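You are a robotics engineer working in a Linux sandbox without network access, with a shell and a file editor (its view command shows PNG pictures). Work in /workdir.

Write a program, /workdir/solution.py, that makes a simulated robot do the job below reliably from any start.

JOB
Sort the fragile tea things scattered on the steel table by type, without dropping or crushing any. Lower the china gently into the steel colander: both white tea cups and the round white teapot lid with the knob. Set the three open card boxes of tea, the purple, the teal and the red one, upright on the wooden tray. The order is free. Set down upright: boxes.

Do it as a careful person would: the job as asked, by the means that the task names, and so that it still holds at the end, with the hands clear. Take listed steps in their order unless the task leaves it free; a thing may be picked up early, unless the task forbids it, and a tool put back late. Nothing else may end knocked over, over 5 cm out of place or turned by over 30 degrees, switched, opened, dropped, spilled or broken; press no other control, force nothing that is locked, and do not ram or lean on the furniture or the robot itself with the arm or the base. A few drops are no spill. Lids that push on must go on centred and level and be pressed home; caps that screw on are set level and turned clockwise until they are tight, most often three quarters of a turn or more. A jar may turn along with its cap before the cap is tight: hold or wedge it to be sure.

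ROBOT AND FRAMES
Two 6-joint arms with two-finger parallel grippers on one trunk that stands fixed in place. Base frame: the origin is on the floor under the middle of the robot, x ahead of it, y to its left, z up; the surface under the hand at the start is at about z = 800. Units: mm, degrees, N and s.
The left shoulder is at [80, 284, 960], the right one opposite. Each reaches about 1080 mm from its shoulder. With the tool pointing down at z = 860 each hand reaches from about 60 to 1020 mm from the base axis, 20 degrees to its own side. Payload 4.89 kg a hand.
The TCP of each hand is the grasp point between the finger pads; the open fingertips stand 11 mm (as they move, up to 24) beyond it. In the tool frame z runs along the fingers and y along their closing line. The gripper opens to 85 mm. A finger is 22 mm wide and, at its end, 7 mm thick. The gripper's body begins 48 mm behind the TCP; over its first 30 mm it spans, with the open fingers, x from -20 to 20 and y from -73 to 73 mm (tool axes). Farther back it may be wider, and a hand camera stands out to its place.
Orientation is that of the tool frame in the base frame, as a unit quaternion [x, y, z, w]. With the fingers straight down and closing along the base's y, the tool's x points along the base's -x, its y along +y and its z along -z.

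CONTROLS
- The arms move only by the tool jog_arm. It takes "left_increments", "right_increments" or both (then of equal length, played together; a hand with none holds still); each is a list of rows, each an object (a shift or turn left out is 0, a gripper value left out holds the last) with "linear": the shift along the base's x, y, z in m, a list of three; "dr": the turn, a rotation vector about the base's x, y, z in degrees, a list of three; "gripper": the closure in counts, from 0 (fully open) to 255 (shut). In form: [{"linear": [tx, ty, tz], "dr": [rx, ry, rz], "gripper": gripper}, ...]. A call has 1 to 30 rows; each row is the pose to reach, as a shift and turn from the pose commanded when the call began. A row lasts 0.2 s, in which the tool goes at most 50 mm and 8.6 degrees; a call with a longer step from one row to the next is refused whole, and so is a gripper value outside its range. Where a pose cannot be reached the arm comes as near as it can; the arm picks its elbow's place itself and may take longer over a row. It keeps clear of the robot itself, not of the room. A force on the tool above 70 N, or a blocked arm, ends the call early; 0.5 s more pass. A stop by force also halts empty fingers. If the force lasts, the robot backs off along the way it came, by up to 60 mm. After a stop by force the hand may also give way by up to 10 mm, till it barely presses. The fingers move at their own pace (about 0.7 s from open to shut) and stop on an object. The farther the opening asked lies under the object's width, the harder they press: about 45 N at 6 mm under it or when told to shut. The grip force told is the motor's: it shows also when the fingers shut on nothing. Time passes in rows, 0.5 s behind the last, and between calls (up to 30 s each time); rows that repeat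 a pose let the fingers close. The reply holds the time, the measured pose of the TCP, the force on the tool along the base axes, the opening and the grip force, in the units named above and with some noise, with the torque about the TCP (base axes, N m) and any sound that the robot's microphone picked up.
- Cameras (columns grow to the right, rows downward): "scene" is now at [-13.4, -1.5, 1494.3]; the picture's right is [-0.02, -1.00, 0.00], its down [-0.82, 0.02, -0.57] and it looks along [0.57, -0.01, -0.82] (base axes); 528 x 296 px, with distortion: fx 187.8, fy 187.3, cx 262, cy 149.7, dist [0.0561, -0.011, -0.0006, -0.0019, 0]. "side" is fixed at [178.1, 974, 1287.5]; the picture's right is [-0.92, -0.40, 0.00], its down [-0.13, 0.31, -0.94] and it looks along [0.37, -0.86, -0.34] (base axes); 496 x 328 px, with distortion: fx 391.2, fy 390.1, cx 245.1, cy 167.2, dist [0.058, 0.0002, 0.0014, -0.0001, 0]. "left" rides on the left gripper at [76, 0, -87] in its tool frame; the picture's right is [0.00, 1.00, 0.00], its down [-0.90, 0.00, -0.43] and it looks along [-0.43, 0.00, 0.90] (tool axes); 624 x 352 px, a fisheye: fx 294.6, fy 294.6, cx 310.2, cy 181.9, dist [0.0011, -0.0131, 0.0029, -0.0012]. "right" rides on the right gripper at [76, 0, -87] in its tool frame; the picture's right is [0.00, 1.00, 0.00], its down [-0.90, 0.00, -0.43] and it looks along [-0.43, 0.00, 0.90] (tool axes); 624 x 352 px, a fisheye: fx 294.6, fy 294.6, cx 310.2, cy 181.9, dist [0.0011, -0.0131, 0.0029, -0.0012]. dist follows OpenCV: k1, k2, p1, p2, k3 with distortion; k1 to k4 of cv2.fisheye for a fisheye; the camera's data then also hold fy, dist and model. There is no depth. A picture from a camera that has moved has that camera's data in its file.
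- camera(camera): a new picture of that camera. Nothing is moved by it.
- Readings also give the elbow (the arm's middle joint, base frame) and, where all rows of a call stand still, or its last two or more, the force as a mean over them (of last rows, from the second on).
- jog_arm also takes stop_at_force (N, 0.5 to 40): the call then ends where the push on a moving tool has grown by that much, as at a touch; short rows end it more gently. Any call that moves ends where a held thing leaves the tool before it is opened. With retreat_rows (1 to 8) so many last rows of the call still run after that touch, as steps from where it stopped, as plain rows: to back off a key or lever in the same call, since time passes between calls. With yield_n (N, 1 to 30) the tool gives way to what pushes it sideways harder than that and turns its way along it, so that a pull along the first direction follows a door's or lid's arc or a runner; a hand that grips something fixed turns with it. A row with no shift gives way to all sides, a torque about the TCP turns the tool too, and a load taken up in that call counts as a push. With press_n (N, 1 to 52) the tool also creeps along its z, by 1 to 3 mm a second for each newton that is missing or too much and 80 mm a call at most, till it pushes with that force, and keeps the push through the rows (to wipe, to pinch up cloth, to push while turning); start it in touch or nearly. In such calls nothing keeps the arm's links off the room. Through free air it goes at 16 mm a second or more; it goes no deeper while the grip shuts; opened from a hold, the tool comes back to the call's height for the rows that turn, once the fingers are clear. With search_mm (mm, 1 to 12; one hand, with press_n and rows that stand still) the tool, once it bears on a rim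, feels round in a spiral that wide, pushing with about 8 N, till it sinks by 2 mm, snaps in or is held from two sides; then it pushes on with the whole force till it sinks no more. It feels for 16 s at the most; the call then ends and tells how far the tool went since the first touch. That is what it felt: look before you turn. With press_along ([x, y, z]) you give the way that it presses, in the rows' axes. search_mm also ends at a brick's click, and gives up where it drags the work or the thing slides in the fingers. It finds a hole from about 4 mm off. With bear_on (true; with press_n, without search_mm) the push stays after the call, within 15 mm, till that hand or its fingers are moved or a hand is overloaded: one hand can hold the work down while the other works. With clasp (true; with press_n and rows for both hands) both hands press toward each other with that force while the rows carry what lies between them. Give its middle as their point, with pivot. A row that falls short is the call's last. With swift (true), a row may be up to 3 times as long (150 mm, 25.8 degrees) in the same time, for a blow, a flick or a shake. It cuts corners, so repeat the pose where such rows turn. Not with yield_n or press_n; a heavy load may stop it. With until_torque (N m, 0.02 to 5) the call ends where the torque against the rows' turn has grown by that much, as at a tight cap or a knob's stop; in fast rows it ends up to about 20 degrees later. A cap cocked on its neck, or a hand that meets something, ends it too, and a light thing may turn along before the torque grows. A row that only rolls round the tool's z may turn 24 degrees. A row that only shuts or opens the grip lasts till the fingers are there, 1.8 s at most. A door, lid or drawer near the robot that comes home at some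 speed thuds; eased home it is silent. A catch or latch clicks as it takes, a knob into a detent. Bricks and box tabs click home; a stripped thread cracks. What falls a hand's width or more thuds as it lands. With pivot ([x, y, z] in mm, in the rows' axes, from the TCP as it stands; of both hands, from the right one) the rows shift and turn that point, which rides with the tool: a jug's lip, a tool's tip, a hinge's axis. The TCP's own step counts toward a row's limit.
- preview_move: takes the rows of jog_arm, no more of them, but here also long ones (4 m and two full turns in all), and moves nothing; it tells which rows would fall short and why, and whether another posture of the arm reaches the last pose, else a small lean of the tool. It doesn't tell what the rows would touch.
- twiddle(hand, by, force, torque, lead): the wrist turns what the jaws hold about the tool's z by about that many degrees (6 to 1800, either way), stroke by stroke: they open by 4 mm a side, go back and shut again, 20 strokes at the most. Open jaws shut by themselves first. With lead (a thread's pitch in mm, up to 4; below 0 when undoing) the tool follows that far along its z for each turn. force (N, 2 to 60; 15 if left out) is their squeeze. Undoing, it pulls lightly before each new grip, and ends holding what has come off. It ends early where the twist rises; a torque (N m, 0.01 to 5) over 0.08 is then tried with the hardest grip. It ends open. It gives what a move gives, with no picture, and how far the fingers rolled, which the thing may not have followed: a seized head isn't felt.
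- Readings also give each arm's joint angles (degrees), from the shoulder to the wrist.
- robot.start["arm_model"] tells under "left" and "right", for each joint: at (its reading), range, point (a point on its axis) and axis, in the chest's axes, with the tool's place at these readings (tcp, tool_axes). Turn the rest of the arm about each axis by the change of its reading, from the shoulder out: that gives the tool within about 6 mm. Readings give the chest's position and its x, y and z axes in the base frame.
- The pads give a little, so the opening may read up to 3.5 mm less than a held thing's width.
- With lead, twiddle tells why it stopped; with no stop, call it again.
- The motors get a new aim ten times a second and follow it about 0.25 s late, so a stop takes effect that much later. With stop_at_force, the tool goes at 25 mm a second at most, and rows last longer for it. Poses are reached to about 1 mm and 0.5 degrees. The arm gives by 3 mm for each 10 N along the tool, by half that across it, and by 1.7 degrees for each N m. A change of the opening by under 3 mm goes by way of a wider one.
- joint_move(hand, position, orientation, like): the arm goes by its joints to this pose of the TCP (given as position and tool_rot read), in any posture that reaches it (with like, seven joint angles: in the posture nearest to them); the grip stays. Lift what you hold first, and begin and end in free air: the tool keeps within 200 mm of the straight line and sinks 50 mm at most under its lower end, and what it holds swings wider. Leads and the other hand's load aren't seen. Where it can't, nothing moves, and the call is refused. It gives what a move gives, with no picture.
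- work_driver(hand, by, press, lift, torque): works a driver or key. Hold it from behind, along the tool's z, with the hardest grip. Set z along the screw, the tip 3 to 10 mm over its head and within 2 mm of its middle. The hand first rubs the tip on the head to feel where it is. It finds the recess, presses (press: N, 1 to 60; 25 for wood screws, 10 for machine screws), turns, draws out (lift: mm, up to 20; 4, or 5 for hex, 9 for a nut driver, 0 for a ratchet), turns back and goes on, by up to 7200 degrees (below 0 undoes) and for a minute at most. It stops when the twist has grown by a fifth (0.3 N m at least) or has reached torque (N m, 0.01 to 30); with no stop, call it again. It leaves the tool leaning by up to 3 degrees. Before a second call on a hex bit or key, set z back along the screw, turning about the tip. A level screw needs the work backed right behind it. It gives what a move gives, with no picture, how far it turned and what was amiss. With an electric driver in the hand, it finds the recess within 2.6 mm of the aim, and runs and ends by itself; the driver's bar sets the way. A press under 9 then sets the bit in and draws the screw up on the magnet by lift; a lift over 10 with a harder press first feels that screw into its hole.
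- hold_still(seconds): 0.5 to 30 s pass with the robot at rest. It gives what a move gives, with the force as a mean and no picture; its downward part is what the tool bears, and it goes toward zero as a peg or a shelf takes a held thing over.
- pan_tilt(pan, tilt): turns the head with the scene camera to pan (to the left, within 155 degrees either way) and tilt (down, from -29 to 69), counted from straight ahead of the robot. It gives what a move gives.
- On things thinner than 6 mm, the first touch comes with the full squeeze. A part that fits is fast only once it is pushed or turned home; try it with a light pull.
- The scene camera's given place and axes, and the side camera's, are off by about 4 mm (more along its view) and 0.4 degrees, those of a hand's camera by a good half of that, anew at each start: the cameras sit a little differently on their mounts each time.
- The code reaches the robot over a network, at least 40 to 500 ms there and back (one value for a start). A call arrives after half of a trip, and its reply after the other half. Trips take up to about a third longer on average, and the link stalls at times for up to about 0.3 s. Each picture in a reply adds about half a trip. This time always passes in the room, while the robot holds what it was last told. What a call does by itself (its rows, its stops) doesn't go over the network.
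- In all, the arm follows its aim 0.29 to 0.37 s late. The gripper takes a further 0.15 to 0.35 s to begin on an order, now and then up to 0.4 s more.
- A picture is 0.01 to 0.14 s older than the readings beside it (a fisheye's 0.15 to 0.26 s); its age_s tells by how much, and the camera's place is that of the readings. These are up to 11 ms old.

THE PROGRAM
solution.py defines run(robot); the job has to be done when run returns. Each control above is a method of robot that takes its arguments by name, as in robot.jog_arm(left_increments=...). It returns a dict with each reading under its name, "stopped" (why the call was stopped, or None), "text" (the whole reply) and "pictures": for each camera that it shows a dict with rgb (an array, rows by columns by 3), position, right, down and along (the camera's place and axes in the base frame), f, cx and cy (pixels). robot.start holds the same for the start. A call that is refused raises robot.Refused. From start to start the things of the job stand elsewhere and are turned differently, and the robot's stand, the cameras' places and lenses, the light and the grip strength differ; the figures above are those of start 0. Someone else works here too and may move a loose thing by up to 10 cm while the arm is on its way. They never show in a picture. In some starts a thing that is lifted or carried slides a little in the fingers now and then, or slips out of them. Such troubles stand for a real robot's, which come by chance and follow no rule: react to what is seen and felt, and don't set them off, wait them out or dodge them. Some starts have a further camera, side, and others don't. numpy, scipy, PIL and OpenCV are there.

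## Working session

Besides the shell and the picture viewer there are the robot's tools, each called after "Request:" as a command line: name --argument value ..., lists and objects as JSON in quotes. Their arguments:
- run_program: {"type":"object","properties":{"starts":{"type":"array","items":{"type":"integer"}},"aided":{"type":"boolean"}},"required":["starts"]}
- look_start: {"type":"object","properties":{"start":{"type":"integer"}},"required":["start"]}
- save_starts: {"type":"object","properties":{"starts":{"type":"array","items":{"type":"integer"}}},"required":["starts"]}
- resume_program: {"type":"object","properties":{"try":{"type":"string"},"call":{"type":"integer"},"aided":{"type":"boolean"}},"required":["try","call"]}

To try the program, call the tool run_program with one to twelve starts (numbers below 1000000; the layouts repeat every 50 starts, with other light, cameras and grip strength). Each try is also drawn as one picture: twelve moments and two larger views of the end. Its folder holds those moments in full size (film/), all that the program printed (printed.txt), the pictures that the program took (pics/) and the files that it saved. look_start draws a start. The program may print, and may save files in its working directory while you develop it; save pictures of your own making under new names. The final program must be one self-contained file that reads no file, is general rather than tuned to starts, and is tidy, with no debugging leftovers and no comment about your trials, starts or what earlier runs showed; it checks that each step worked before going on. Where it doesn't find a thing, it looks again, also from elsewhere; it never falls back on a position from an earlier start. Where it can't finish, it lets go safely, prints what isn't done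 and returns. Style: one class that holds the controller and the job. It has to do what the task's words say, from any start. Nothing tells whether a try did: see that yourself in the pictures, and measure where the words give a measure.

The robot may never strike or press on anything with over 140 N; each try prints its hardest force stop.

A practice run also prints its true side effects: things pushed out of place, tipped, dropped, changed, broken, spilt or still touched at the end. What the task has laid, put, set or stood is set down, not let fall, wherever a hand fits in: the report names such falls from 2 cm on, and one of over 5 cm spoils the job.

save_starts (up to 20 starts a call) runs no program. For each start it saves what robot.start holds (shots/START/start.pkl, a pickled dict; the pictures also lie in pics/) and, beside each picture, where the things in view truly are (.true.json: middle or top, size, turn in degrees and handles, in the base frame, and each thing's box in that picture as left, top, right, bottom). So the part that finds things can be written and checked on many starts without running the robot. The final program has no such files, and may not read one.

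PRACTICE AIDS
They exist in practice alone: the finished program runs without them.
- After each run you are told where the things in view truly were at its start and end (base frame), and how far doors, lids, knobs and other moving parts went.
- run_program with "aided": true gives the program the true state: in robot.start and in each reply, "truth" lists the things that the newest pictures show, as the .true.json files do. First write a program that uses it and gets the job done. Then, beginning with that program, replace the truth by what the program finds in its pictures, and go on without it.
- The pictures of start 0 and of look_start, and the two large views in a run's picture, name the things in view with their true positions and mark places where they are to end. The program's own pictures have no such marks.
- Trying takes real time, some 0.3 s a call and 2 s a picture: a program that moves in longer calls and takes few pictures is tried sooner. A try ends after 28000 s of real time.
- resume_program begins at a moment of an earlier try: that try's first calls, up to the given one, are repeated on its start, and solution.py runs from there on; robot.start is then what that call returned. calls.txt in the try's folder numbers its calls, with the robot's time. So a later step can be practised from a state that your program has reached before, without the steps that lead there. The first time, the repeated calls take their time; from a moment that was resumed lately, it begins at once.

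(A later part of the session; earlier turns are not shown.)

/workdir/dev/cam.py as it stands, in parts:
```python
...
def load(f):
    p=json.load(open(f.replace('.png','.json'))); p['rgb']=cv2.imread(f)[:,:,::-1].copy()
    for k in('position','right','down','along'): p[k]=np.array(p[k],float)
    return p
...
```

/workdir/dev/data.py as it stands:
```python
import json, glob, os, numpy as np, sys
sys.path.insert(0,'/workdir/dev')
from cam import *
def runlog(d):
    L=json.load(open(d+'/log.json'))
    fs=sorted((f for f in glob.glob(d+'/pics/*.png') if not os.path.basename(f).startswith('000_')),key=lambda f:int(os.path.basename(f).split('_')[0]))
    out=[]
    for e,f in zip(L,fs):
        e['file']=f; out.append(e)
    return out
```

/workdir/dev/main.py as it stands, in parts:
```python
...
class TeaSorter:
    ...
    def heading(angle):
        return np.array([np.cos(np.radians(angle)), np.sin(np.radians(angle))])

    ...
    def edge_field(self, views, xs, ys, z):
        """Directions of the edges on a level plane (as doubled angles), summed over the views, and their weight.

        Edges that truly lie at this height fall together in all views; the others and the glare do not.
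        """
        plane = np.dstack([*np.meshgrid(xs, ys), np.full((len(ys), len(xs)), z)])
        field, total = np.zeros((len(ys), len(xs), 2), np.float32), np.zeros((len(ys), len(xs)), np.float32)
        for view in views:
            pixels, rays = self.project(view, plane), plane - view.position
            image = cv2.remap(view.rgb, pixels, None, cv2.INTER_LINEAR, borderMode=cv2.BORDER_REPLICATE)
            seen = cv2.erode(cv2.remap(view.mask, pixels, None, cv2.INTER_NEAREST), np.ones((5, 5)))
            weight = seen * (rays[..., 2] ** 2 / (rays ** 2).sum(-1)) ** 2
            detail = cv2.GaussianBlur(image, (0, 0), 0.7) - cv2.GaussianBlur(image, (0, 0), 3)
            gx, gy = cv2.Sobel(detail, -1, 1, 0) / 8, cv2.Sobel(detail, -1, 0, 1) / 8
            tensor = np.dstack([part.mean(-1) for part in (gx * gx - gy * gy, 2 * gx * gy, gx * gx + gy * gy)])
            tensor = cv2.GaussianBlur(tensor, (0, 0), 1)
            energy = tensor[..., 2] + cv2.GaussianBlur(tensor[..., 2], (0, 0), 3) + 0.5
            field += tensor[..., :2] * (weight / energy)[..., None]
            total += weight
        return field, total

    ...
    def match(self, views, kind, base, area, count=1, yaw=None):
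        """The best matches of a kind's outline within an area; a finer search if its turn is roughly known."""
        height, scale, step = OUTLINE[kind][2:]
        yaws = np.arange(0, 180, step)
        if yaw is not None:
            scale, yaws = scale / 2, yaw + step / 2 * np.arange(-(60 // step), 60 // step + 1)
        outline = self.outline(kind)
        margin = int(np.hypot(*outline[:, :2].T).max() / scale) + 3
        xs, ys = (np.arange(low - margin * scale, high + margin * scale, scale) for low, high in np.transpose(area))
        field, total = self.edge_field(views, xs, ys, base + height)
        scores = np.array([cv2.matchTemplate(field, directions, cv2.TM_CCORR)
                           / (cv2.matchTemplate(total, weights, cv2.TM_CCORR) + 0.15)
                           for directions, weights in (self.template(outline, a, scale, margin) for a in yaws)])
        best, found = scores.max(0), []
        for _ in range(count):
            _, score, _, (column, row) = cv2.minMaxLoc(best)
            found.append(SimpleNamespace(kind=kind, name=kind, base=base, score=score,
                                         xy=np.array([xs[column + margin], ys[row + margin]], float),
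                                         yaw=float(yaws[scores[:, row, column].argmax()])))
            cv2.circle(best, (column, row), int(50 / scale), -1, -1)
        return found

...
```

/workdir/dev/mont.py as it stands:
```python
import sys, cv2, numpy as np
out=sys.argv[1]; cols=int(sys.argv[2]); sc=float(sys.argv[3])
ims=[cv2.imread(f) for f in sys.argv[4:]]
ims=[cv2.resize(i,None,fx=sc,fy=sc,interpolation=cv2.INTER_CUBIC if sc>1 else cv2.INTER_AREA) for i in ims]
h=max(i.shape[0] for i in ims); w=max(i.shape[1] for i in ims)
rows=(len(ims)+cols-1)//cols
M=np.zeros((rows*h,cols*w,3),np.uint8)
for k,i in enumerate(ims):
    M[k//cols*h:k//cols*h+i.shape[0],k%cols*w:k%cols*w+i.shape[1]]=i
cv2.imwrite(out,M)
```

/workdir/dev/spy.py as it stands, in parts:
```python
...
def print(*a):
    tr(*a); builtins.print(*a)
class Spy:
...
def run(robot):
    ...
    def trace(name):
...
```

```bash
        for rider in self.contents(thing.kind):
            rider.xy = rider.xy + match.xy - thing.xy
        thing.xy, thing.yaw, thing.score = match.xy, match.yaw, match.score

    def refind(self, thing, view):
        """Measures a thing anew in a close picture. Tells how far it is from where it was expected."""
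        reach = 50 if thing.kind in GRIP else 125
        match, = self.match([view], thing.kind, thing.base, (thing.xy - reach, thing.xy + reach), yaw=thing.yaw)
        if match.score < (FAIR_MATCH if thing.kind in GRIP else FAIR_MATCH - 0.04):
            raise RuntimeError(f"the {thing.name} is not seen where it was expected")
        distance = np.linalg.norm(match.xy - thing.xy)
        self.relocate(thing, match)
        return distance

    # ------------------------------------------------------------------ planning

    def all_of(self, kind):
        return [thing for thing in self.things if thing.kind == kind]

    def one(self, kind):
        return self.all_of(kind)[0]

    def contents(self, home):
        return [thing for thing in self.things if thing.base > TABLE and HOME[thing.kind][0] == home]

    def grasp_pose(self, thing, yaw, lean, shift=0):
        """Pose of the hand round a box's middle, a cup's rim or the lid's knob."""
        if thing.kind == "lid":
            height, in_tool = 33.5, (-0.1 * lean, 0, self.fingertip(19) - 9 + 0.06 * abs(lean))
        elif thing.kind == "cup":
            height, in_tool = 69, (0, 0, -12)
        else:
            height, in_tool = 60, (0, 0, 0)
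        pose = np.array([*(thing.xy + shift * self.heading(yaw)), thing.base + height, yaw, lean])
        pose[:3] -= self.tool_axes(pose) @ in_tool
        return pose

    def grasps(self, thing, leans):
        """The reachable grasps of a thing, each with a rating of how free and simple it is."""
        hand, wide = GRIP[thing.kind][:2]
        others = [other for other in self.things if other is not thing]
        if thing.kind == "box":
            choices = [(self.wrap(thing.yaw, 180) + turn, shift, gap)
                       for turn in (-180, 0, 180) for shift in (0, -12, 12, -24, 24) for gap in (wide, wide - 6)]
        else:
            choices = [(yaw, 0, wide) for yaw in range(-210, 181, 10)]
        for lean in leans:
            for yaw, shift, gap in choices:
                pose = self.grasp_pose(thing, yaw, lean, shift)
                if not self.reaches(hand, pose, self.at_height(pose, pose[2] + 70)):
                    continue
                room = self.clearance(self.gripper_points(pose, gap), others)
                failures = sum(np.linalg.norm((pose - failed.pose) / (15, 15, 30, 25, 12)) < 1 and gap == failed.gap
                               for failed in self.failed_grasps)
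                rating = (min(room, 10) + 0.1 * min(room, 30) - 0.2 * abs(shift) - 0.6 * (wide - gap) - 0.12 * abs(lean)
                          - 0.008 * abs(yaw - self.pose[hand][3]) - 6 * failures)
                yield SimpleNamespace(pose=pose, gap=gap, shift=shift, room=room, rating=rating)

    def blocked(self, xy):
        return sum(np.linalg.norm(xy - spot) < 25 for spot in self.blocked_spots)

    def bowl_spot(self, kind):
        """The piece as it is to stand in the colander: the lid to one side, the cups along the other."""
        bowl = self.one("colander")
        outward = np.degrees(np.arctan2(*(bowl.xy - self.arm["left"].shoulder[:2])[::-1]))
        radius, first = (21, -90) if kind == "lid" else (46, 30)

        def rating(xy):
            spare = [np.linalg.norm(xy - piece.xy) - (80 if piece.kind == kind else 55)
                     for piece in self.contents("colander")]
            return min(spare + [0]) - 50 * self.blocked(xy)

        xy = max((bowl.xy + radius * self.heading(outward + first + turn) for turn in range(0, 360, 5)), key=rating)
        return SimpleNamespace(kind=kind, xy=xy, yaw=0, base=HOME[kind][1])

    def bowl_options(self, kind, lean):
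        """The reachable ways of standing a piece, held at this lean, on its spot in the colander."""
        spot = self.bowl_spot(kind)
        for yaw in range(-210, 181, 10):
            pose = self.grasp_pose(spot, yaw, lean)
            if self.reaches("left", pose, self.at_height(pose, CLEAR - 10)):
                points = self.gripper_points(pose, GRIP[kind][1])
                room = min(self.bowl_clearance(points), self.clearance(points, self.contents("colander")))
                yield SimpleNamespace(spot=spot, pose=pose, rating=min(room, 10) + 0.1 * min(room, 30))

    def tray_options(self, grasp):
        """The reachable ways of standing a box across the tray; free places to the right rate best."""
        tray = self.one("tray")
        with_fingers = [(a, b, 0) for a in np.linspace(-70, 70, 7) for b in (-58, 0, 58)]
        for along in range(-130, 131, 10):
            for yaw in self.wrap(tray.yaw + 90, 180) + np.array([-180, 0, 180]):
                xy = tray.xy + along * self.heading(self.wrap(tray.yaw - 90, 180) + 90)
                spot = SimpleNamespace(kind="box", xy=xy, yaw=yaw, base=TRAY_FLOOR)
                pose = self.grasp_pose(spot, yaw, grasp.pose[4], grasp.shift)
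                room = self.clearance(self.points_of(spot, with_fingers), self.contents("tray"))
                if room > 0 and self.reaches("right", pose, self.at_height(pose, CLEAR)):
                    rating = min(room, 28) - 0.02 * along - 20 * self.blocked(xy)
                    yield SimpleNamespace(spot=spot, pose=pose, rating=rating)

    def plan_grasp(self, thing):
        """The best grasp; for china, one whose lean also lets the arm reach into the colander."""
        if thing.kind == "box":
            options = list(self.grasps(thing, (0, 12, -12, 22, -22, 32, -32)))
        else:
            options = []
            for lean in (0, 10, 18, 25, 32, 40):
                places = list(self.bowl_options(thing.kind, lean))
                for grasp in self.grasps(thing, (lean,)) if places else ():
                    grasp.rating += max(p.rating - 0.008 * abs(p.pose[3] - grasp.pose[3]) for p in places)
                    options.append(grasp)
        if not options:
            raise RuntimeError(f"the {thing.name} is out of reach")
        return max(options, key=lambda grasp: grasp.rating)

    def plan_place(self):
        """The best way of setting down what is held."""
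        kind = self.held.kind
        options = list(self.tray_options(self.grasp) if kind == "box" else self.bowl_options(kind, self.grasp.pose[4]))
        if not options:
            raise RuntimeError(f"no place for the {self.held.name} is within reach")
        return max(options, key=lambda option: option.rating - 0.008 * abs(option.pose[3] - self.grasp.pose[3]))

    # ------------------------------------------------------------------ handling

    def holds(self, thing):
        hand, _, width, _ = GRIP[thing.kind]
        return self.state[hand + "_gripper_force"] > 4 and abs(self.state[hand + "_finger_gap"] - width) < 4

    def check_hold(self):
        if not self.holds(self.held):
            raise RuntimeError(f"the {self.held.name} is no longer in the fingers")

    def fail_grasp(self, grasp, reason):
        self.failed_grasps.append(grasp)
        raise RuntimeError(reason)

    def approach(self, thing):
        """Brings the open hand just above the thing, following it if it has been moved."""
        hand = GRIP[thing.kind][0]
        for _ in range(4):
            self.travel(hand, self.at_height(self.plan_grasp(thing).pose, CLEAR + 10), gap=85)
            if self.refind(thing, self.look(hand)) > 25:
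                continue
            grasp, yaw = self.plan_grasp(thing), thing.yaw
            if np.linalg.norm((grasp.pose - self.pose[hand])[[0, 1, 3, 4]]) > 15:
                self.glide({hand: self.at_height(grasp.pose, CLEAR + 10)})
            if not self.descend(hand, self.at_height(grasp.pose, thing.base + SIZE[thing.kind][2] + 45), 4, grasp.gap):
                self.fail_grasp(grasp, f"the hand met something above the {thing.name}")
            if self.refind(thing, self.look(hand)) < 15 and abs(thing.yaw - yaw) < 8:
                grasp.pose = self.grasp_pose(thing, grasp.pose[3] + thing.yaw - yaw, grasp.pose[4], grasp.shift)
                return grasp
        raise RuntimeError(f"the {thing.name} does not stay in one place")

    def pick(self, thing):
        hand, _, width, squeeze = GRIP[thing.kind]
        grasp = self.approach(thing)
        if not self.descend(hand, grasp.pose, 3):
            self.fail_grasp(grasp, f"the fingers met something on the way down to the {thing.name}")
        self.set_gap(hand, width - squeeze)
        if self.state[hand + "_gripper_force"] < 12:
            self.set_gap(hand, width - squeeze - 3)
        if not self.holds(thing):
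            self.fail_grasp(grasp, f"the fingers did not close on the {thing.name}")
        self.held, self.grasp = thing, grasp

    def carry(self, goal):
        """Takes what is held over the goal, no higher than it needs to clear all that lies along the way."""
        hand = GRIP[self.held.kind][0]
        way = np.linspace(self.pose[hand][:2], goal[:2], 30)
        tops = [other.base + SIZE[other.kind][2] for other in self.things
                if other is not self.held and self.outside(other, way).min() < SIZE[self.held.kind][0] + 35]
        self.rise(hand, max(tops + [TABLE + 70]) + 22 + self.grasp.pose[2] - self.held.base, step=22)
        self.check_hold()
        if np.linalg.norm((goal - self.pose[hand])[[0, 1, 3, 4]]) > 10:
            self.glide({hand: self.at_height(goal, self.pose[hand][2])}, step=30)
            self.check_hold()

    def lower(self, goal, leeway):
        """Lowers what is held until it touches. Tells whether that was at the goal's height."""
        hand = GRIP[self.held.kind][0]
        self.descend(hand, self.at_height(goal, goal[2] - 16), 1.5, slow_for=leeway + 22)
        self.check_hold()
        return self.pose[hand][2] < goal[2] + leeway

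    def release(self):
        """Opens the fingers and draws them up and clear."""
        hand, gap = GRIP[self.held.kind][:2]
        self.set_gap(hand, gap)
        self.held = None
        self.glide({hand: self.at_height(self.pose[hand], self.pose[hand][2] + 45)}, step=10)
        self.rise(hand, CLEAR + 20)

    def aim_at_home(self):
        """Carries what is held over its container, checks where that stands, and plans the place anew."""
        container = self.one(HOME[self.held.kind][0])
        for _ in range(3):
            viewpoint = self.plan_place().pose
            if self.held.kind == "box":
                viewpoint[:2] -= 90 * self.heading(viewpoint[3])  # brings the tray's rim into the picture
            self.carry(viewpoint)
            if self.refind(container, self.look(GRIP[self.held.kind][0])) < 25:
                break
        return self.plan_place()

    def place(self):
        thing = self.held
        hand, (home, _, leeway) = GRIP[thing.kind][0], HOME[thing.kind]
        for _ in range(3):
            option = self.aim_at_home()
            self.carry(option.pose)
            if self.lower(option.pose, leeway):
                break
            self.blocked_spots.append(option.spot.xy)
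        else:
            raise RuntimeError(f"the {thing.name} does not get down to the floor of the {home}")
        self.release()
        view = self.look(hand)
        if home == "colander":
            self.refind(self.one(home), view)
        thing.xy, thing.yaw, thing.base = option.spot.xy, option.spot.yaw, option.spot.base
        self.refind(thing, view)

    def recover(self):
        """After a mishap: sets down what is still held where it came from and frees both hands."""
        if self.held is not None and self.holds(self.held):
            self.carry(self.grasp.pose)
            self.lower(self.grasp.pose, 15)
            self.release()
        self.held = None
        for hand in PARK:
            if self.pose[hand][2] < CLEAR - 3:
                self.set_gap(hand, 85)
                self.rise(hand, step=20)

    # ------------------------------------------------------------------ the job

    def undone(self):
        """The names of the things that are not known to be where they belong."""
        placed = [thing.name for thing in self.things if thing.base > TABLE]
        return [name for name, count in WANTED.items() for _ in range(count - placed.count(name))]

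    def troubles(self, thing):
        return sum(np.linalg.norm(thing.xy - spot) < 30 for spot in self.troubled_spots)

    def waiting(self):
        """The things still on the table whose turn it is: boxes, then the lid, which goes under the cups."""
        for kind in ("box", "lid", "cup"):
            things = [thing for thing in self.all_of(kind) if thing.base == TABLE and self.troubles(thing) < 5]
            if things:
                return things
        return []

    def room_for(self, thing):
        return max((min(grasp.room, 10) for grasp in self.grasps(thing, (0, 22))), default=0)

    def sort_all(self):
        while self.waiting():
            thing = max(self.waiting(), key=lambda candidate: self.room_for(candidate) - 10 * self.troubles(candidate))
            self.troubled_spots.append(thing.xy)
            self.park("left" if thing.kind == "box" else "right")
            self.pick(thing)
            self.place()
            self.troubled_spots.pop()

    def run(self):
        idle_surveys = 0
        for number in range(ROUNDS):
            try:
                self.recover()
                self.survey(SURVEY_SHIFTS[number % len(SURVEY_SHIFTS)])
                idle_surveys = 0 if self.waiting() else idle_surveys + 1
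                if not self.undone() or idle_surveys == len(SURVEY_SHIFTS):
                    break
                self.sort_all()
            except (RuntimeError, self.robot.Refused) as trouble:
                print(f"Looking again: {trouble}.")
        else:
            self.recover()
        print(f"Not done: {', '.join(self.undone())}." if self.undone() else "All the tea things are sorted.")


def run(robot):
    TeaSorter(robot).run()
E
cat > dev/build.py <<'E'
import sys
core=open('/workdir/dev/main.py').read()
if 'spy' in sys.argv: core+=open('/workdir/dev/spy.py').read()
open('/workdir/solution.py','w').write(core)
E
python3 - <<'E'
s=open('/workdir/dev/spy.py').read()
s=s[:s.index("def run(robot):")]+'''def run(robot):
    spy=Spy(robot); job=TeaSorter(spy); spy.job=job
    NM={'box':'tea box','cup':'tea cup','lid':'teapot lid','colander':'colander','tray':'wooden tray'}
    def err(t,pool):
        c=[x for x in pool if x['name']==NM[t.kind]]
        if not c: return ''
        x=min(c,key=lambda x:np.linalg.norm(t.xy-x['centre'][:2])); e=np.linalg.norm(t.xy-x['centre'][:2])
        return f" err {e:.0f} z {x['foot_top_z'][0]:.0f} tilt {x['tilt']}"+(' BIGERR' if e>(15 if t.kind=='tray' else 9) else '')
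    def trace(name):
        f=getattr(job,name)
        def g(*a,**k):
            r=f(*a,**k)
            if name=='lower': tr('LOWERED',job.held.name,round(job.pose[GRIP[job.held.kind][0]][2]-a[0][2],1),a[0].round(),r)
            if name=='approach': tr('GRASP',a[0].name,r.pose.round(1),'gap',r.gap,'shift',r.shift,'room',round(r.room,1))
            if name=='refind': tr('REFIND' if r<15 else 'REFIND MOVED',a[0].name,a[0].xy.round(1),round(a[0].yaw,1),'by',round(r,1),'score',round(a[0].score,2),err(a[0],spy.truth))
            if name=='survey':
                pool=[x for e in spy.log[-8:] for x in e['truth']]
                tr('SURVEY','; '.join(f"{t.name} {t.xy.round()} {t.yaw:.0f} b{t.base:.0f} s{t.score:.2f}"+err(t,pool) for t in job.things))
            return r
        setattr(job,name,g)
    for n in('lower','approach','refind','survey'): trace(n)
    job.run()
'''
s=s.replace("'run','sort_all',","'run','sort_all','g',")
open('/workdir/dev/spy.py','w').write(s)
E
cat > dev/offline.py <<'E'
import sys,pickle,runpy,time; sys.path.insert(0,'/workdir/dev')
from data import *
from types import SimpleNamespace as NS
M=runpy.run_path('/workdir/dev/main.py')
class Fake:
    def __init__(s): s.start=pickle.load(open('/workdir/shots/0/start.pkl','rb')); s.q=[]
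    def camera(s,camera): return {'pictures':{camera:load(s.e['file'])}}
def job():
    R=Fake(); J=M['TeaSorter'](R); J.state=dict(J.state); J.glide=lambda *a,**k:None; J.rise=J.glide
    real=J.look
    def view(e):
        R.e=e; h=e['cam']; J.pose[h]=np.array(e['pose']); J.state[h+'_finger_gap']=e['gap']; return real(h)
    J.view=view; J.look=lambda h:view(R.q.pop(0)); J.R=R
    return J
def show(J): return '; '.join(f"{t.name} {t.xy.round()} {t.yaw:.0f} b{t.base:.0f} s{t.score:.2f}" for t in J.things)
if __name__=='__main__':
    for d in sys.argv[1:]:
        L=runlog(d)
        for part in(L[:8],L[-8:]):
            J=job(); J.R.q=list(part); t0=time.time(); J.survey((0,0,0)); print(d[-7:],show(J),J.undone(),round(time.time()-t0,1))
            if part[0] is L[0]:
                t0=time.time()
                for t in J.things[2:]:
                    g=J.plan_grasp(t); J.held,J.grasp=t,g; p=J.plan_place(); print('   ',t.name,g.pose.round(),round(g.room),p.pose.round(),round(p.rating,1),J.room_for(t))
                print(time.time()-t0)
E
python3 dev/offline.py runs/008_start3 runs/008_start10
```

```text
_start3 tray [ 504. -376.] 96 b800 s0.51; colander [816. 106.] 174 b800 s0.43; lid [550.  36.] 0 b800 s0.59; cup [522. 200.] 0 b800 s0.54; cup [688. 310.] 0 b800 s0.48; red box [432.  18.] 92 b800 s0.44; teal box [ 810. -182.] 68 b800 s0.44; purple box [406. 208.] 88 b800 s0.43 ['purple box', 'teal box', 'red box', 'lid', 'cup', 'cup'] 12.9
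    lid [550.  36. 848.   0.   0.] 49 [808.  87. 870.   0.   0.] 11.7 10
    cup [522. 200. 857.   0.   0.] 47 [862. 112. 889.  10.   0.] 9.2 10
    cup [688. 310. 857.   0.   0.] 50 [862. 112. 889.  10.   0.] 9.2 10
    red box [432.  18. 860. -88.   0.] 19 [ 518. -505.  869. -174.    0.] 30.6 10
    teal box [ 810. -182.  860.   68.    0.] 94 [ 518. -505.  869.    6.    0.] 30.6 10
    purple box [406. 208. 860.  88.   0.] 22 [ 518. -505.  869.    6.    0.] 30.6 10
1.809058666229248
_start3 tray [ 504. -376.] 96 b800 s0.50; colander [816. 106.] 174 b800 s0.44; red box [ 484. -252.] 8 b809 s0.41; teal box [ 512. -382.] 4 b809 s0.40; cup [790. 144.] 0 b832 s0.37; purple box [ 516. -504.] 4 b809 s0.37; cup [862. 116.] 0 b832 s0.36 ['lid'] 13.1
start10 tray [ 536. -360.] 80 b800 s0.50; colander [888.  19.] 84 b800 s0.36; lid [584.  54.] 0 b800 s0.58; cup [676. 536.] 0 b800 s0.51; cup [614. 228.] 0 b800 s0.45; teal box [ 816. -208.] 172 b800 s0.42; purple box [474. 184.] 92 b800 s0.42; red box [482.  26.] 84 b800 s0.39 ['purple box', 'teal box', 'red box', 'lid', 'cup', 'cup'] 13.7
    lid [587.  54. 849.   0.  18.] 48 [878.   3. 871. 100.  18.] 11.7 10
    cup [ 680.  539.  858. -140.   25.] 187 [ 939.   22.  890. -180.   25.] 11.4 10
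    cup [ 618.  231.  858. -150.   25.] 31 [ 939.   22.  890. -180.   25.] 11.4 10
    teal box [ 816. -208.  860.   -8.  -32.] 14 [ 513. -488.  869.  -10.  -32.] 30.6 10
    purple box [474. 184. 860. -88.   0.] 32 [ 513. -488.  869.  -10.    0.] 30.6 10
    red box [482.  26. 860.  84.   0.] 13 [ 513. -488.  869.  -10.    0.] 30.6 10
1.521552324295044
start10 tray [ 536. -364.] 80 b800 s0.49; colander [891.  19.] 84 b800 s0.34; teal box [ 558. -248.] 172 b809 s0.41; purple box [ 516. -486.] 172 b809 s0.40; red box [ 538. -368.] 172 b809 s0.40; cup [861.  59.] 0 b832 s0.37; cup [933.  25.] 0 b832 s0.31 ['lid'] 13.3
```

```bash
cd /workdir; python3 - <<'E'
s=open('dev/main.py').read()
s=s.replace("""            weight = seen * (rays[..., 2] ** 2 / (rays ** 2).sum(-1)) ** 2
""","""            steepness = rays[..., 2] ** 2 / (rays ** 2).sum(-1)
            weight = seen * steepness ** 2 if len(views) > 1 else seen
""")
s=s.replace("/ (cv2.matchTemplate(total, weights, cv2.TM_CCORR) + 0.15)","/ (cv2.matchTemplate(total, weights, cv2.TM_CCORR) + 0.15)")
s=s.replace("""                viewpoint[:2] -= 90 * self.heading(viewpoint[3])  # brings the tray's rim into the picture
""","""                # The box hides the tray's far rim; standing back brings the near one into the picture.
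                viewpoint[:2] -= (110 - 2 * viewpoint[4]) * self.heading(viewpoint[3])
""")
open('dev/main.py','w').write(s)
E
python3 dev/build.py spy
cat > dev/brief.py <<'E'
import sys,re,os
for d in sys.argv[1:]:
    T=open(d+'/trace.txt').read().splitlines()
    low=[l.split()[-8 if 0 else 0] for l in []]
    print('==',d,'lowered',[re.search(r'LOWERED \D+?(-?[\d.]+)',l).group(1) for l in T if l.startswith('LOWERED')])
    sc={}
    for l in T:
        m=re.match(r'REFIND (?:MOVED )?(?:\w+ )?(box|cup|lid|tray|colander) .*score ([\d.]+)(?:\s+err (\d+))?',l)
        if m: sc.setdefault(m[1],[]).append((float(m[2]),int(m[3] or 0)))
    print('   ',' '.join(f'{k} s>={min(x[0] for x in v)} e<={max(x[1] for x in v)}' for k,v in sc.items()))
    for l in T:
        if l.startswith(('Looking','Not done','REFIND MOVED')) or 'BIGERR' in l: print('    !',l[:420])
E
```

```text
(no output)
```

Request:
run_program --starts '[56,57,58,59]' --aided true

```text
start 56: the program ran to its end; ended at 365 s after 128 calls; force stops 0; side effects: none; picture: runs/009_start56/film.png
truly, at the start (base frame, mm): tea box middle [465.0, 123.0, 839.0], turned 40.0 degrees; wooden tray middle [570.0, -370.0, 831.0], turned -90.0 degrees; tea box middle [797.0, -225.0, 839.0], turned 85.0 degrees; tea box middle [470.0, -20.0, 839.0], turned -4.0 degrees; tea cup middle [809.0, 480.0, 835.0], turned -90.0 degrees; colander middle [840.0, 30.0, 862.0], turned -90.0 degrees; tea cup middle [646.0, 176.0, 835.0], turned -144.0 degrees; teapot lid middle [619.0, 20.0, 820.0], turned 8.0 degrees; measuring spoon middle [519.0, 278.0, 803.0], turned 0.0 degrees; measuring spoon middle [522.0, 349.0, 803.0], turned 0.0 degrees
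truly, at the end (base frame, mm): tea box middle [574.0, -379.0, 848.0], turned 0.0 degrees; wooden tray middle [570.0, -370.0, 831.0], turned -90.0 degrees; tea box middle [575.0, -258.0, 848.0], turned 1.0 degrees; tea box middle [575.0, -487.0, 848.0], turned 0.0 degrees; tea cup middle [816.0, 68.0, 867.0], turned -90.0 degrees; colander middle [840.0, 30.0, 862.0], turned -90.0 degrees; tea cup middle [887.0, 37.0, 862.0], turned 116.0 degrees; teapot lid middle [832.0, 12.0, 842.0], turned 79.0 degrees; measuring spoon middle [519.0, 278.0, 803.0], turned 0.0 degrees; measuring spoon middle [522.0, 349.0, 803.0], turned 0.0 degrees; rock sugar tub middle [800.0, -410.0, 835.0], turned -87.0 degrees
truly, parts that move: front handle of the second large storage box turns from 0 (shut) to 95 (open) degrees: 0 at the start, 0 to 0 on the way, 0 at the end; front handle of the herb box turns from 0 (shut) to 95 (open) degrees: 0 at the start, 0 to 0 on the way, 0 at the end; front handle of the first large storage box turns from 0 (shut) to 95 (open) degrees: 0 at the start, 0 to 0 on the way, 0 at the end; kettle lid turns from 0 (shut) to 82 (open) degrees: -0 at the start, -0 to -0 on the way, -0 at the end; kettle switch turns from 0 (shut) to 14 (open) degrees: 0 at the start, 0 to 0 on the way, 0 at the end; kitchen scale tare button slides from 0 (shut) to 2 (open) mm: -0 at the start, -0 to -0 on the way, -0 at the end
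Looking again: the cup is not seen where it was expected.
All the tea things are sorted.

start 57: the program ran to its end; ended at 342 s after 131 calls; force stops 0; side effects: none; picture: runs/009_start57/film.png
truly, at the start (base frame, mm): tea box middle [552.0, 258.0, 839.0], turned -153.0 degrees; wooden tray middle [614.0, -335.0, 831.0], turned -88.0 degrees; tea box middle [919.0, -171.0, 839.0], turned 170.0 degrees; tea box middle [520.0, 53.0, 839.0], turned 81.0 degrees; tea cup middle [679.0, 543.0, 835.0], turned -93.0 degrees; colander middle [890.0, 130.0, 862.0], turned -90.0 degrees; tea cup middle [689.0, 261.0, 835.0], turned -101.0 degrees; teapot lid middle [666.0, 115.0, 820.0], turned 71.0 degrees
truly, at the end (base frame, mm): tea box middle [625.0, -450.0, 848.0], turned -178.0 degrees; wooden tray middle [614.0, -335.0, 831.0], turned -88.0 degrees; tea box middle [581.0, -341.0, 848.0], turned 180.0 degrees; tea box middle [613.0, -226.0, 848.0], turned 3.0 degrees; tea cup middle [865.0, 167.0, 862.0], turned 9.0 degrees; colander middle [890.0, 130.0, 862.0], turned -90.0 degrees; tea cup middle [933.0, 140.0, 867.0], turned -101.0 degrees; teapot lid middle [882.0, 110.0, 842.0], turned 161.0 degrees; measuring spoon middle [569.0, 378.0, 803.0], turned 0.0 degrees
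truly, parts that move: front handle of the herb box turns from 0 (shut) to 95 (open) degrees: 0 at the start, 0 to 0 on the way, 0 at the end; kettle lid turns from 0 (shut) to 82 (open) degrees: -0 at the start, -0 to -0 on the way, -0 at the end; kitchen scale tare button slides from 0 (shut) to 2 (open) mm: -0 at the start, -0 to -0 on the way, -0 at the end; kettle switch turns from 0 (shut) to 14 (open) degrees: 0 at the start, 0 to 0 on the way, 0 at the end; front handle of the second large storage box turns from 0 (shut) to 95 (open) degrees: 0 at the start, 0 to 0 on the way, 0 at the end; front handle of the first large storage box turns from 0 (shut) to 95 (open) degrees: 0 at the start, 0 to 0 on the way, 0 at the end
All the tea things are sorted.

start 58: the program ran to its end; ended at 324 s after 121 calls; force stops 0; side effects: none; picture: runs/009_start58/film.png
truly, at the start (base frame, mm): tea box middle [456.0, 139.0, 839.0], turned 141.0 degrees; wooden tray middle [570.0, -370.0, 831.0], turned -90.0 degrees; tea box middle [867.0, -211.0, 839.0], turned -153.0 degrees; tea box middle [474.0, -54.0, 839.0], turned 26.0 degrees; tea cup middle [781.0, 531.0, 835.0], turned 32.0 degrees; colander middle [868.0, 24.0, 862.0], turned -2.0 degrees; tea cup middle [646.0, 108.0, 835.0], turned -23.0 degrees; teapot lid middle [628.0, -33.0, 820.0], turned -127.0 degrees; measuring spoon middle [520.0, 278.0, 803.0], turned 0.0 degrees; measuring spoon middle [523.0, 349.0, 803.0], turned 0.0 degrees
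truly, at the end (base frame, mm): tea box middle [576.0, -270.0, 848.0], turned 180.0 degrees; wooden tray middle [570.0, -370.0, 831.0], turned -90.0 degrees; tea box middle [573.0, -382.0, 848.0], turned -180.0 degrees; tea box middle [579.0, -493.0, 848.0], turned 0.0 degrees; tea cup middle [833.0, 58.0, 863.0], turned 49.0 degrees; colander middle [868.0, 24.0, 862.0], turned -2.0 degrees; tea cup middle [916.0, 25.0, 862.0], turned -7.0 degrees; teapot lid middle [858.0, 5.0, 842.0], turned -77.0 degrees; measuring spoon middle [520.0, 278.0, 803.0], turned 0.0 degrees; measuring spoon middle [523.0, 349.0, 803.0], turned 0.0 degrees
truly, parts that move: front handle of the second large storage box turns from 0 (shut) to 95 (open) degrees: 0 at the start, 0 to 0 on the way, 0 at the end; front handle of the herb box turns from 0 (shut) to 95 (open) degrees: 0 at the start, 0 to 0 on the way, 0 at the end; front handle of the first large storage box turns from 0 (shut) to 95 (open) degrees: 0 at the start, 0 to 0 on the way, 0 at the end; kettle lid turns from 0 (shut) to 82 (open) degrees: -0 at the start, -0 to -0 on the way, -0 at the end; kettle switch turns from 0 (shut) to 14 (open) degrees: 0 at the start, 0 to 0 on the way, 0 at the end; kitchen scale tare button slides from 0 (shut) to 2 (open) mm: -0 at the start, -0 to -0 on the way, -0 at the end
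All the tea things are sorted.

start 59: the program ran to its end; ended at 305 s after 120 calls; force stops 0; side effects: none; picture: runs/009_start59/film.png
truly, at the start (base frame, mm): tea box middle [419.0, 230.0, 839.0], turned -179.0 degrees; wooden tray middle [520.0, -320.0, 831.0], turned -90.0 degrees; tea box middle [770.0, -157.0, 839.0], turned 39.0 degrees; tea box middle [430.0, 20.0, 839.0], turned -90.0 degrees; tea cup middle [782.0, 411.0, 835.0], turned 165.0 degrees; colander middle [839.0, 97.0, 862.0], turned 175.0 degrees; tea cup middle [639.0, 367.0, 835.0], turned 154.0 degrees; teapot lid middle [524.0, 56.0, 820.0], turned -86.0 degrees; measuring spoon middle [469.0, 328.0, 803.0], turned 0.0 degrees; measuring spoon middle [472.0, 399.0, 803.0], turned 0.0 degrees
truly, at the end (base frame, mm): tea box middle [523.0, -224.0, 848.0], turned -180.0 degrees; wooden tray middle [520.0, -320.0, 831.0], turned -90.0 degrees; tea box middle [521.0, -327.0, 848.0], turned -180.0 degrees; tea box middle [512.0, -434.0, 848.0], turned 180.0 degrees; tea cup middle [884.0, 103.0, 868.0], turned 145.0 degrees; colander middle [839.0, 97.0, 862.0], turned 175.0 degrees; tea cup middle [812.0, 133.0, 868.0], turned -96.0 degrees; teapot lid middle [832.0, 80.0, 842.0], turned -86.0 degrees; measuring spoon middle [469.0, 328.0, 803.0], turned 0.0 degrees; measuring spoon middle [472.0, 399.0, 803.0], turned 0.0 degrees
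truly, parts that move: front handle of the herb box turns from 0 (shut) to 95 (open) degrees: 0 at the start, 0 to 0 on the way, 0 at the end; front handle of the second large storage box turns from 0 (shut) to 95 (open) degrees: 0 at the start, 0 to 0 on the way, 0 at the end; front handle of the first large storage box turns from 0 (shut) to 95 (open) degrees: 0 at the start, 0 to 0 on the way, 0 at the end; kettle lid turns from 0 (shut) to 82 (open) degrees: -0 at the start, -0 to -0 on the way, -0 at the end; kettle switch turns from 0 (shut) to 14 (open) degrees: 0 at the start, 0 to 0 on the way, 0 at the end; kitchen scale tare button slides from 0 (shut) to 2 (open) mm: -0 at the start, -0 to -0 on the way, -0 at the end
All the tea things are sorted.
```

```bash
cd /workdir; python3 dev/brief.py runs/009*; grep -v '^  #' runs/009_start56/trace.txt | tail -22 | cut -c1-400; grep -E 'tray|box' runs/009_start57/trace.txt | grep -v '^  #' | cut -c1-150
```

```text
== runs/009_start56 lowered ['0.3', '-0.5', '-0.9', '0.9', '2.9', '1.8']
    box s>=0.43 e<=7 tray s>=0.37 e<=14 lid s>=0.49 e<=3 colander s>=0.35 e<=8 cup s>=0.4 e<=4
    ! REFIND MOVED tray [ 575. -357.] 90.0 by 20.2 score 0.41  err 14 z 800 tilt 0
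    ! Looking again: the cup is not seen where it was expected.
== runs/009_start57 lowered ['0.7', '1.2', '1.3', '0.9', '0.1', '1.8']
    box s>=0.25 e<=24 tray s>=0.36 e<=30 lid s>=0.55 e<=2 colander s>=0.37 e<=3 cup s>=0.31 e<=14
    ! REFIND MOVED tray [ 621. -321.] 92.0 by 19.6 score 0.4  err 16 z 800 tilt 0 BIGERR
    ! REFIND MOVED tray [ 590. -340.] 90.0 by 36.4 score 0.38  err 25 z 800 tilt 0 BIGERR
    ! REFIND tray [ 585. -341.] 90.0 by 5.1 score 0.36  err 30 z 800 tilt 0 BIGERR
    ! REFIND MOVED red box [566.   3.] 80.0 by 67.2 score 0.25  err 24 z 800 tilt 0 BIGERR
    ! REFIND MOVED red box [587.  -7.] 80.0 by 23.3 score 0.44  err 3 z 800 tilt 0
    ! REFIND MOVED tray [ 620. -346.] 92.0 by 35.4 score 0.38  err 13 z 800 tilt 0
    ! REFIND MOVED cup [860.9 180.2] 0.0 by 23.4 score 0.32  err 14 z 814 tilt 24 BIGERR
    ! SURVEY tray [ 616. -340.] 92 b800 s0.48 err 5 z 800 tilt 0; colander [891. 130.] 90 b800 s0.36 err 1 z 800 tilt 0; lid [884. 111.] 0 b822 s0.55 err 2 z 822 tilt 0; red box [ 612. -226.] 4 b809 s0.43 err 1 z 809 tilt 0; teal box [ 584. -344.] 0 b809 s0.43 err 4 z 809 tilt 0; purple box [ 626. -452.] 4 b809 s0.39 err 2 z 809 tilt 0; cup [862. 182.] 0 b832 s0.32 err 15 z 814 tilt 24 BIGERR; cup [935. 143.] 0 b832 s0.31 
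== runs/009_start58 lowered ['-0.7', '0.3', '1.7', '2.9', '3.1', '7.6']
    box s>=0.44 e<=6 tray s>=0.39 e<=11 lid s>=0.48 e<=1 colander s>=0.35 e<=4 cup s>=0.22 e<=24
    ! REFIND MOVED cup [891.9  24.6] 0.0 by 21.1 score 0.22  err 24 z 812 tilt 26 BIGERR
    ! REFIND MOVED cup [824.8  64.3] 0.0 by 29.0 score 0.32  err 10 z 807 tilt 31 BIGERR
    ! SURVEY tray [ 572. -376.] 90 b800 s0.50 err 6 z 800 tilt 0; colander [870.  22.] 0 b800 s0.36 err 3 z 800 tilt 0; lid [862.   4.] 0 b822 s0.48 err 4 z 822 tilt 0; purple box [ 578. -274.] 0 b809 s0.46 err 4 z 809 tilt 0; teal box [ 576. -386.] 0 b809 s0.44 err 5 z 809 tilt 0; red box [ 582. -496.] 0 b809 s0.41 err 4 z 809 tilt 0; cup [826.  63.] 0 b832 s0.32 err 8 z 807 tilt 31; cup [897.  25.] 0 b832 s0.22 err 19 z 
== runs/009_start59 lowered ['2.2', '-1.1', '0.1', '-0.2', '1.4', '3.2']
    box s>=0.4 e<=6 tray s>=0.38 e<=20 lid s>=0.53 e<=2 colander s>=0.37 e<=3 cup s>=0.28 e<=4
    ! REFIND MOVED tray [ 509. -303.] 90.0 by 23.7 score 0.39  err 20 z 800 tilt 0 BIGERR
    ! REFIND MOVED tray [ 524. -328.] 90.0 by 29.2 score 0.38  err 9 z 800 tilt 0
    ! REFIND MOVED tray [ 524. -334.] 90.0 by 17.0 score 0.4  err 15 z 800 tilt 0
GRASP lid [620.6  18.  848.6   0.   10. ] gap 42 shift 0 room 30.8
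REFIND colander [842.5  32. ] 87.0 by 6.8 score 0.41  err 3 z 800 tilt 0
LOWERED lid 0.9 [834.  15. 871.  70.  10.] True
REFIND colander [842.   31.5] 90.0 by 0.7 score 0.42  err 2 z 800 tilt 0
REFIND lid [835.2  13.2] 0.0 by 2.0 score 0.49  err 2 z 822 tilt 0
REFIND cup [642. 175.] 0.0 by 4.1 score 0.55  err 4 z 800 tilt 0
REFIND cup [642. 175.] 0.0 by 0.0 score 0.52  err 4 z 800 tilt 0
GRASP cup [640.1 178.2 857.6 -60.   18. ] gap 85 shift 0 room 54.2
REFIND colander [837.   32.5] 90.0 by 5.1 score 0.36  err 4 z 800 tilt 0
LOWERED cup 2.9 [ 887.   35.  890. -180.   18.] True
REFIND colander [832.   30.5] 84.0 by 5.4 score 0.36  err 8 z 800 tilt 0
Looking again: the cup is not seen where it was expected.
SURVEY tray [ 568. -376.] 90 b800 s0.50 err 6 z 800 tilt 0; colander [837.  28.] 90 b800 s0.38 err 4 z 800 tilt 0; cup [888.  33.] 0 b832 s0.52 err 4 z 812 tilt 26; lid [830.  10.] 0 b822 s0.49 err 3 z 822 tilt 0; teal box [ 572. -256.] 0 b809 s0.47 err 4 z 809 tilt 0; purple box [ 574. -378.] 0 b809 s0.45 err 1 z 809 tilt 0; red box [ 574. -488.] 0 b809 s0.40 err 1 z 809 tilt 0; cup [810. 478.] 0
REFIND cup [805. 479.] 0.0 by 5.1 score 0.52  err 4 z 800 tilt 0
REFIND cup [806. 479.] 0.0 by 1.0 score 0.43  err 3 z 800 tilt 0
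GRASP cup [805.  480.8 857.2 -60.   10. ] gap 85 shift 0 room 234.3
REFIND colander [836.5  27.5] 90.0 by 0.7 score 0.35  err 4 z 800 tilt 0
LOWERED cup 1.8 [814.  70. 889. -60.  10.] True
REFIND colander [836.   28.5] 90.0 by 1.1 score 0.37  err 4 z 800 tilt 0
REFIND cup [812.8  68. ] 0.0 by 2.0 score 0.4  err 3 z 830 tilt 4
SURVEY tray [ 568. -376.] 90 b800 s0.49 err 6 z 800 tilt 0; colander [837.  28.] 90 b800 s0.40 err 4 z 800 tilt 0; cup [888.  33.] 0 b832 s0.52 err 4 z 812 tilt 26; lid [830.  10.] 0 b822 s0.49 err 3 z 822 tilt 0; purple box [ 574. -380.] 0 b809 s0.45 err 1 z 809 tilt 0; teal box [ 572. -256.] 0 b809 s0.43 err 4 z 809 tilt 0; cup [814.  68.] 0 b832 s0.40 err 2 z 830 tilt 4; red box [ 568. -486.] 0
All the tea things are sorted.
SURVEY tray [ 616. -340.] 92 b800 s0.50 err 5 z 800 tilt 0; colander [891. 130.] 90 b800 s0.39 err 1 z 800 tilt 0; lid [668. 116.] 0 b800 s0.61 err 2 
REFIND purple box [553. 259.] 28.0 by 3.2 score 0.45  err 1 z 800 tilt 0
REFIND purple box [552. 258.] 28.0 by 1.4 score 0.44  err 0 z 800 tilt 0
GRASP purple box [552. 258. 860.  28.   0.] gap 84 shift 0 room 62.2
REFIND MOVED tray [ 621. -321.] 92.0 by 19.6 score 0.4  err 16 z 800 tilt 0 BIGERR
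LOWERED purple box 0.7 [ 626. -451.  869.    2.    0.] True
REFIND purple box [ 625.5 -450.9] 2.0 by 0.0 score 0.45  err 1 z 809 tilt 0
REFIND teal box [ 923. -174.] 170.0 by 1.0 score 0.49  err 5 z 800 tilt 0
REFIND teal box [ 923. -173.] 170.0 by 1.0 score 0.46  err 4 z 800 tilt 0
GRASP teal box [ 923. -173.  860.  -10.  -12.] gap 84 shift 0 room 56.1
REFIND MOVED tray [ 590. -340.] 90.0 by 36.4 score 0.38  err 25 z 800 tilt 0 BIGERR
REFIND tray [ 585. -341.] 90.0 by 5.1 score 0.36  err 30 z 800 tilt 0 BIGERR
LOWERED teal box 1.2 [ 585. -341.  869.    0.  -12.] True
REFIND teal box [ 585. -343.] 0.0 by 2.0 score 0.45  err 4 z 809 tilt 0
REFIND red box [518.  50.] 80.0 by 4.0 score 0.46  err 4 z 800 tilt 0
REFIND MOVED red box [566.   3.] 80.0 by 67.2 score 0.25  err 24 z 800 tilt 0 BIGERR
REFIND MOVED red box [587.  -7.] 80.0 by 23.3 score 0.44  err 3 z 800 tilt 0
REFIND red box [587.  -1.] 80.0 by 6.0 score 0.47  err 4 z 800 tilt 0
GRASP red box [587.  -1. 860.  80.   0.] gap 84 shift 0 room 71.3
REFIND MOVED tray [ 620. -346.] 92.0 by 35.4 score 0.38  err 13 z 800 tilt 0
REFIND tray [ 621. -345.] 92.0 by 1.4 score 0.38  err 12 z 800 tilt 0
LOWERED red box 1.3 [ 617. -225.  869.    2.    0.] True
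REFIND red box [ 610.8 -226.1] 2.0 by 6.1 score 0.45  err 2 z 809 tilt 0
SURVEY tray [ 616. -340.] 92 b800 s0.48 err 5 z 800 tilt 0; colander [891. 130.] 90 b800 s0.36 err 1 z 800 tilt 0; lid [884. 111.] 0 b822 s0.55 err 2 
```

```bash
cd /workdir; cat > dev/slides.py <<'E'
import sys,re,ast,numpy as np
for d in sys.argv[1:]:
    ref=None; out=[]
    for l in open(d+'/trace.txt'):
        m=re.match(r'  #(\d+) \S+ (\S+) ([lr]) (\[.*?\]) F.*? gap (\S+) g (\S+) .*?(\[\(.*\)\])',l)
        if not m: continue
        p=np.array(ast.literal_eval(m[4])); near=ast.literal_eval(m[7]); t=min(near,key=lambda t:np.linalg.norm(p-t[1]))
        o=np.array(t[1])-p; v=np.array([np.hypot(*o[:2]),o[2],t[3]])
        if float(m[6])>4:
            if ref is None: ref=v
            if abs(v-ref).max()>2.5: out.append(f'#{m[1]} {t[0]} {m[2].split("<")[0]} {(v-ref).round(1)} g{m[6]}'); ref=v
        else: ref=None
    print(d,out)
E
python3 dev/slides.py runs/007* runs/008* runs/009*; python3 - <<'E'
import sys,subprocess; sys.path.insert(0,'dev')
from data import *
fs=[]
for s in (56,57,58):
    L=runlog(f'runs/009_start{s}')
    fs+=[e['file'] for e in L if e['tag']=='place' and e['cam']=='left'][1:]
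    fs+=[[e['file'] for e in L if e['held']=='box'][1]]
subprocess.run(['python3','dev/mont.py','view/a.png','3','0.8']+fs)
E
```

```text
runs/007_start1 []
runs/008_start10 []
runs/008_start16 []
runs/008_start17 []
runs/008_start18 []
runs/008_start2 []
runs/008_start3 []
runs/008_start4 []
runs/008_start5 []
runs/009_start56 []
runs/009_start57 []
runs/009_start58 []
runs/009_start59 []
```

View /workdir/view/a.png

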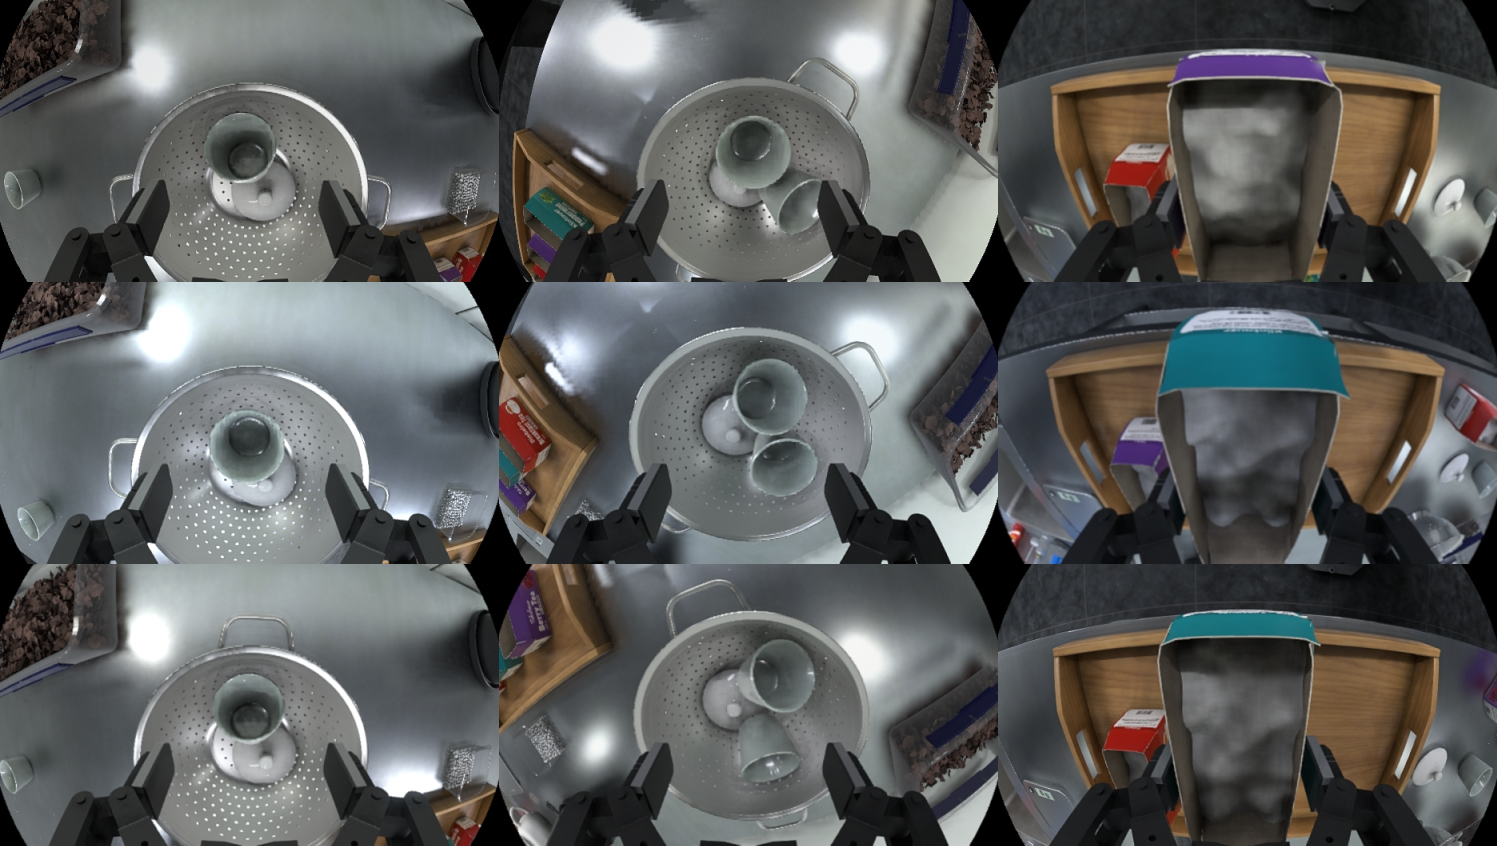

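```bash
cd /workdir; cat > dev/slides.py <<'E'
import sys; sys.path.insert(0,'/workdir/dev')
from data import *
NM={'box':'tea box','cup':'tea cup','lid':'teapot lid'}
for d in sys.argv[1:]:
    out=[]
    for e in json.load(open(d+'/log.json')):
        if not e['held']: continue
        c=[t for t in e['truth'] if t['name']==NM[e['held']] and np.linalg.norm(np.subtract(t['centre'],e['tcp']))<90]
        if not c: out.append(e['held']+':?'); continue
        o=np.subtract(c[0]['centre'],e['tcp']); out.append(f"{e['held'][0]}:{np.hypot(*o[:2]):.0f},{o[2]:.0f},t{c[0]['tilt']}")
    print(d[-7:],' '.join(out))
E
python3 dev/slides.py runs/007* runs/008* runs/009*
```

```text
_start1 b:1,-22,t0 b:1,-21,t0 b:1,-21,t0 l:2,-28,t0 c:3,-24,t0 c:1,-22,t0
start10 b:0,-22,t0 b:1,-22,t0 b:1,-20,t1 l:2,-29,t0 c:7,-23,t0 c:2,-22,t0
start16 b:24,-22,t0 b:0,-22,t0 b:1,-20,t0 l:0,-28,t0 c:2,-22,t0 c:1,-24,t0
start17 b:0,-22,t0 b:0,-21,t0 b:0,-22,t0 l:4,-30,t0 c:7,-24,t0 c:3,-20,t0
start18 b:0,-21,t0 b:0,-21,t0 b:1,-21,t0 l:2,-29,t0 c:3,-24,t0 c:0,-23,t0
_start2 b:1,-21,t0 b:1,-22,t0 b:2,-22,t0 l:2,-28,t0 c:4,-24,t0 c:3,-21,t0
_start3 b:0,-20,t0 b:1,-21,t0 b:2,-23,t0 l:0,-28,t0 c:0,-21,t0 c:2,-21,t0
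_start4 b:1,-23,t0 b:1,-21,t0 b:1,-21,t0 l:1,-28,t0 c:5,-23,t0 c:2,-23,t0
_start5 b:1,-21,t0 b:0,-21,t0 b:1,-20,t0 l:3,-29,t0 c:4,-24,t0 c:1,-22,t0
start56 b:2,-21,t0 b:0,-20,t0 b:2,-20,t0 l:1,-29,t0 c:4,-24,t0 c:4,-22,t0
start57 b:1,-21,t0 b:5,-21,t0 b:5,-22,t0 b:4,-22,t0 b:3,-22,t0 l:2,-29,t0 c:3,-22,t0 c:0,-22,t0
start58 b:3,-20,t0 b:4,-21,t0 b:1,-23,t0 l:3,-30,t0 c:6,-24,t0 c:1,-23,t0
start59 b:3,-23,t0 b:5,-20,t0 b:5,-20,t0 b:1,-21,t0 l:1,-28,t0 c:1,-22,t0 c:3,-23,t0
```

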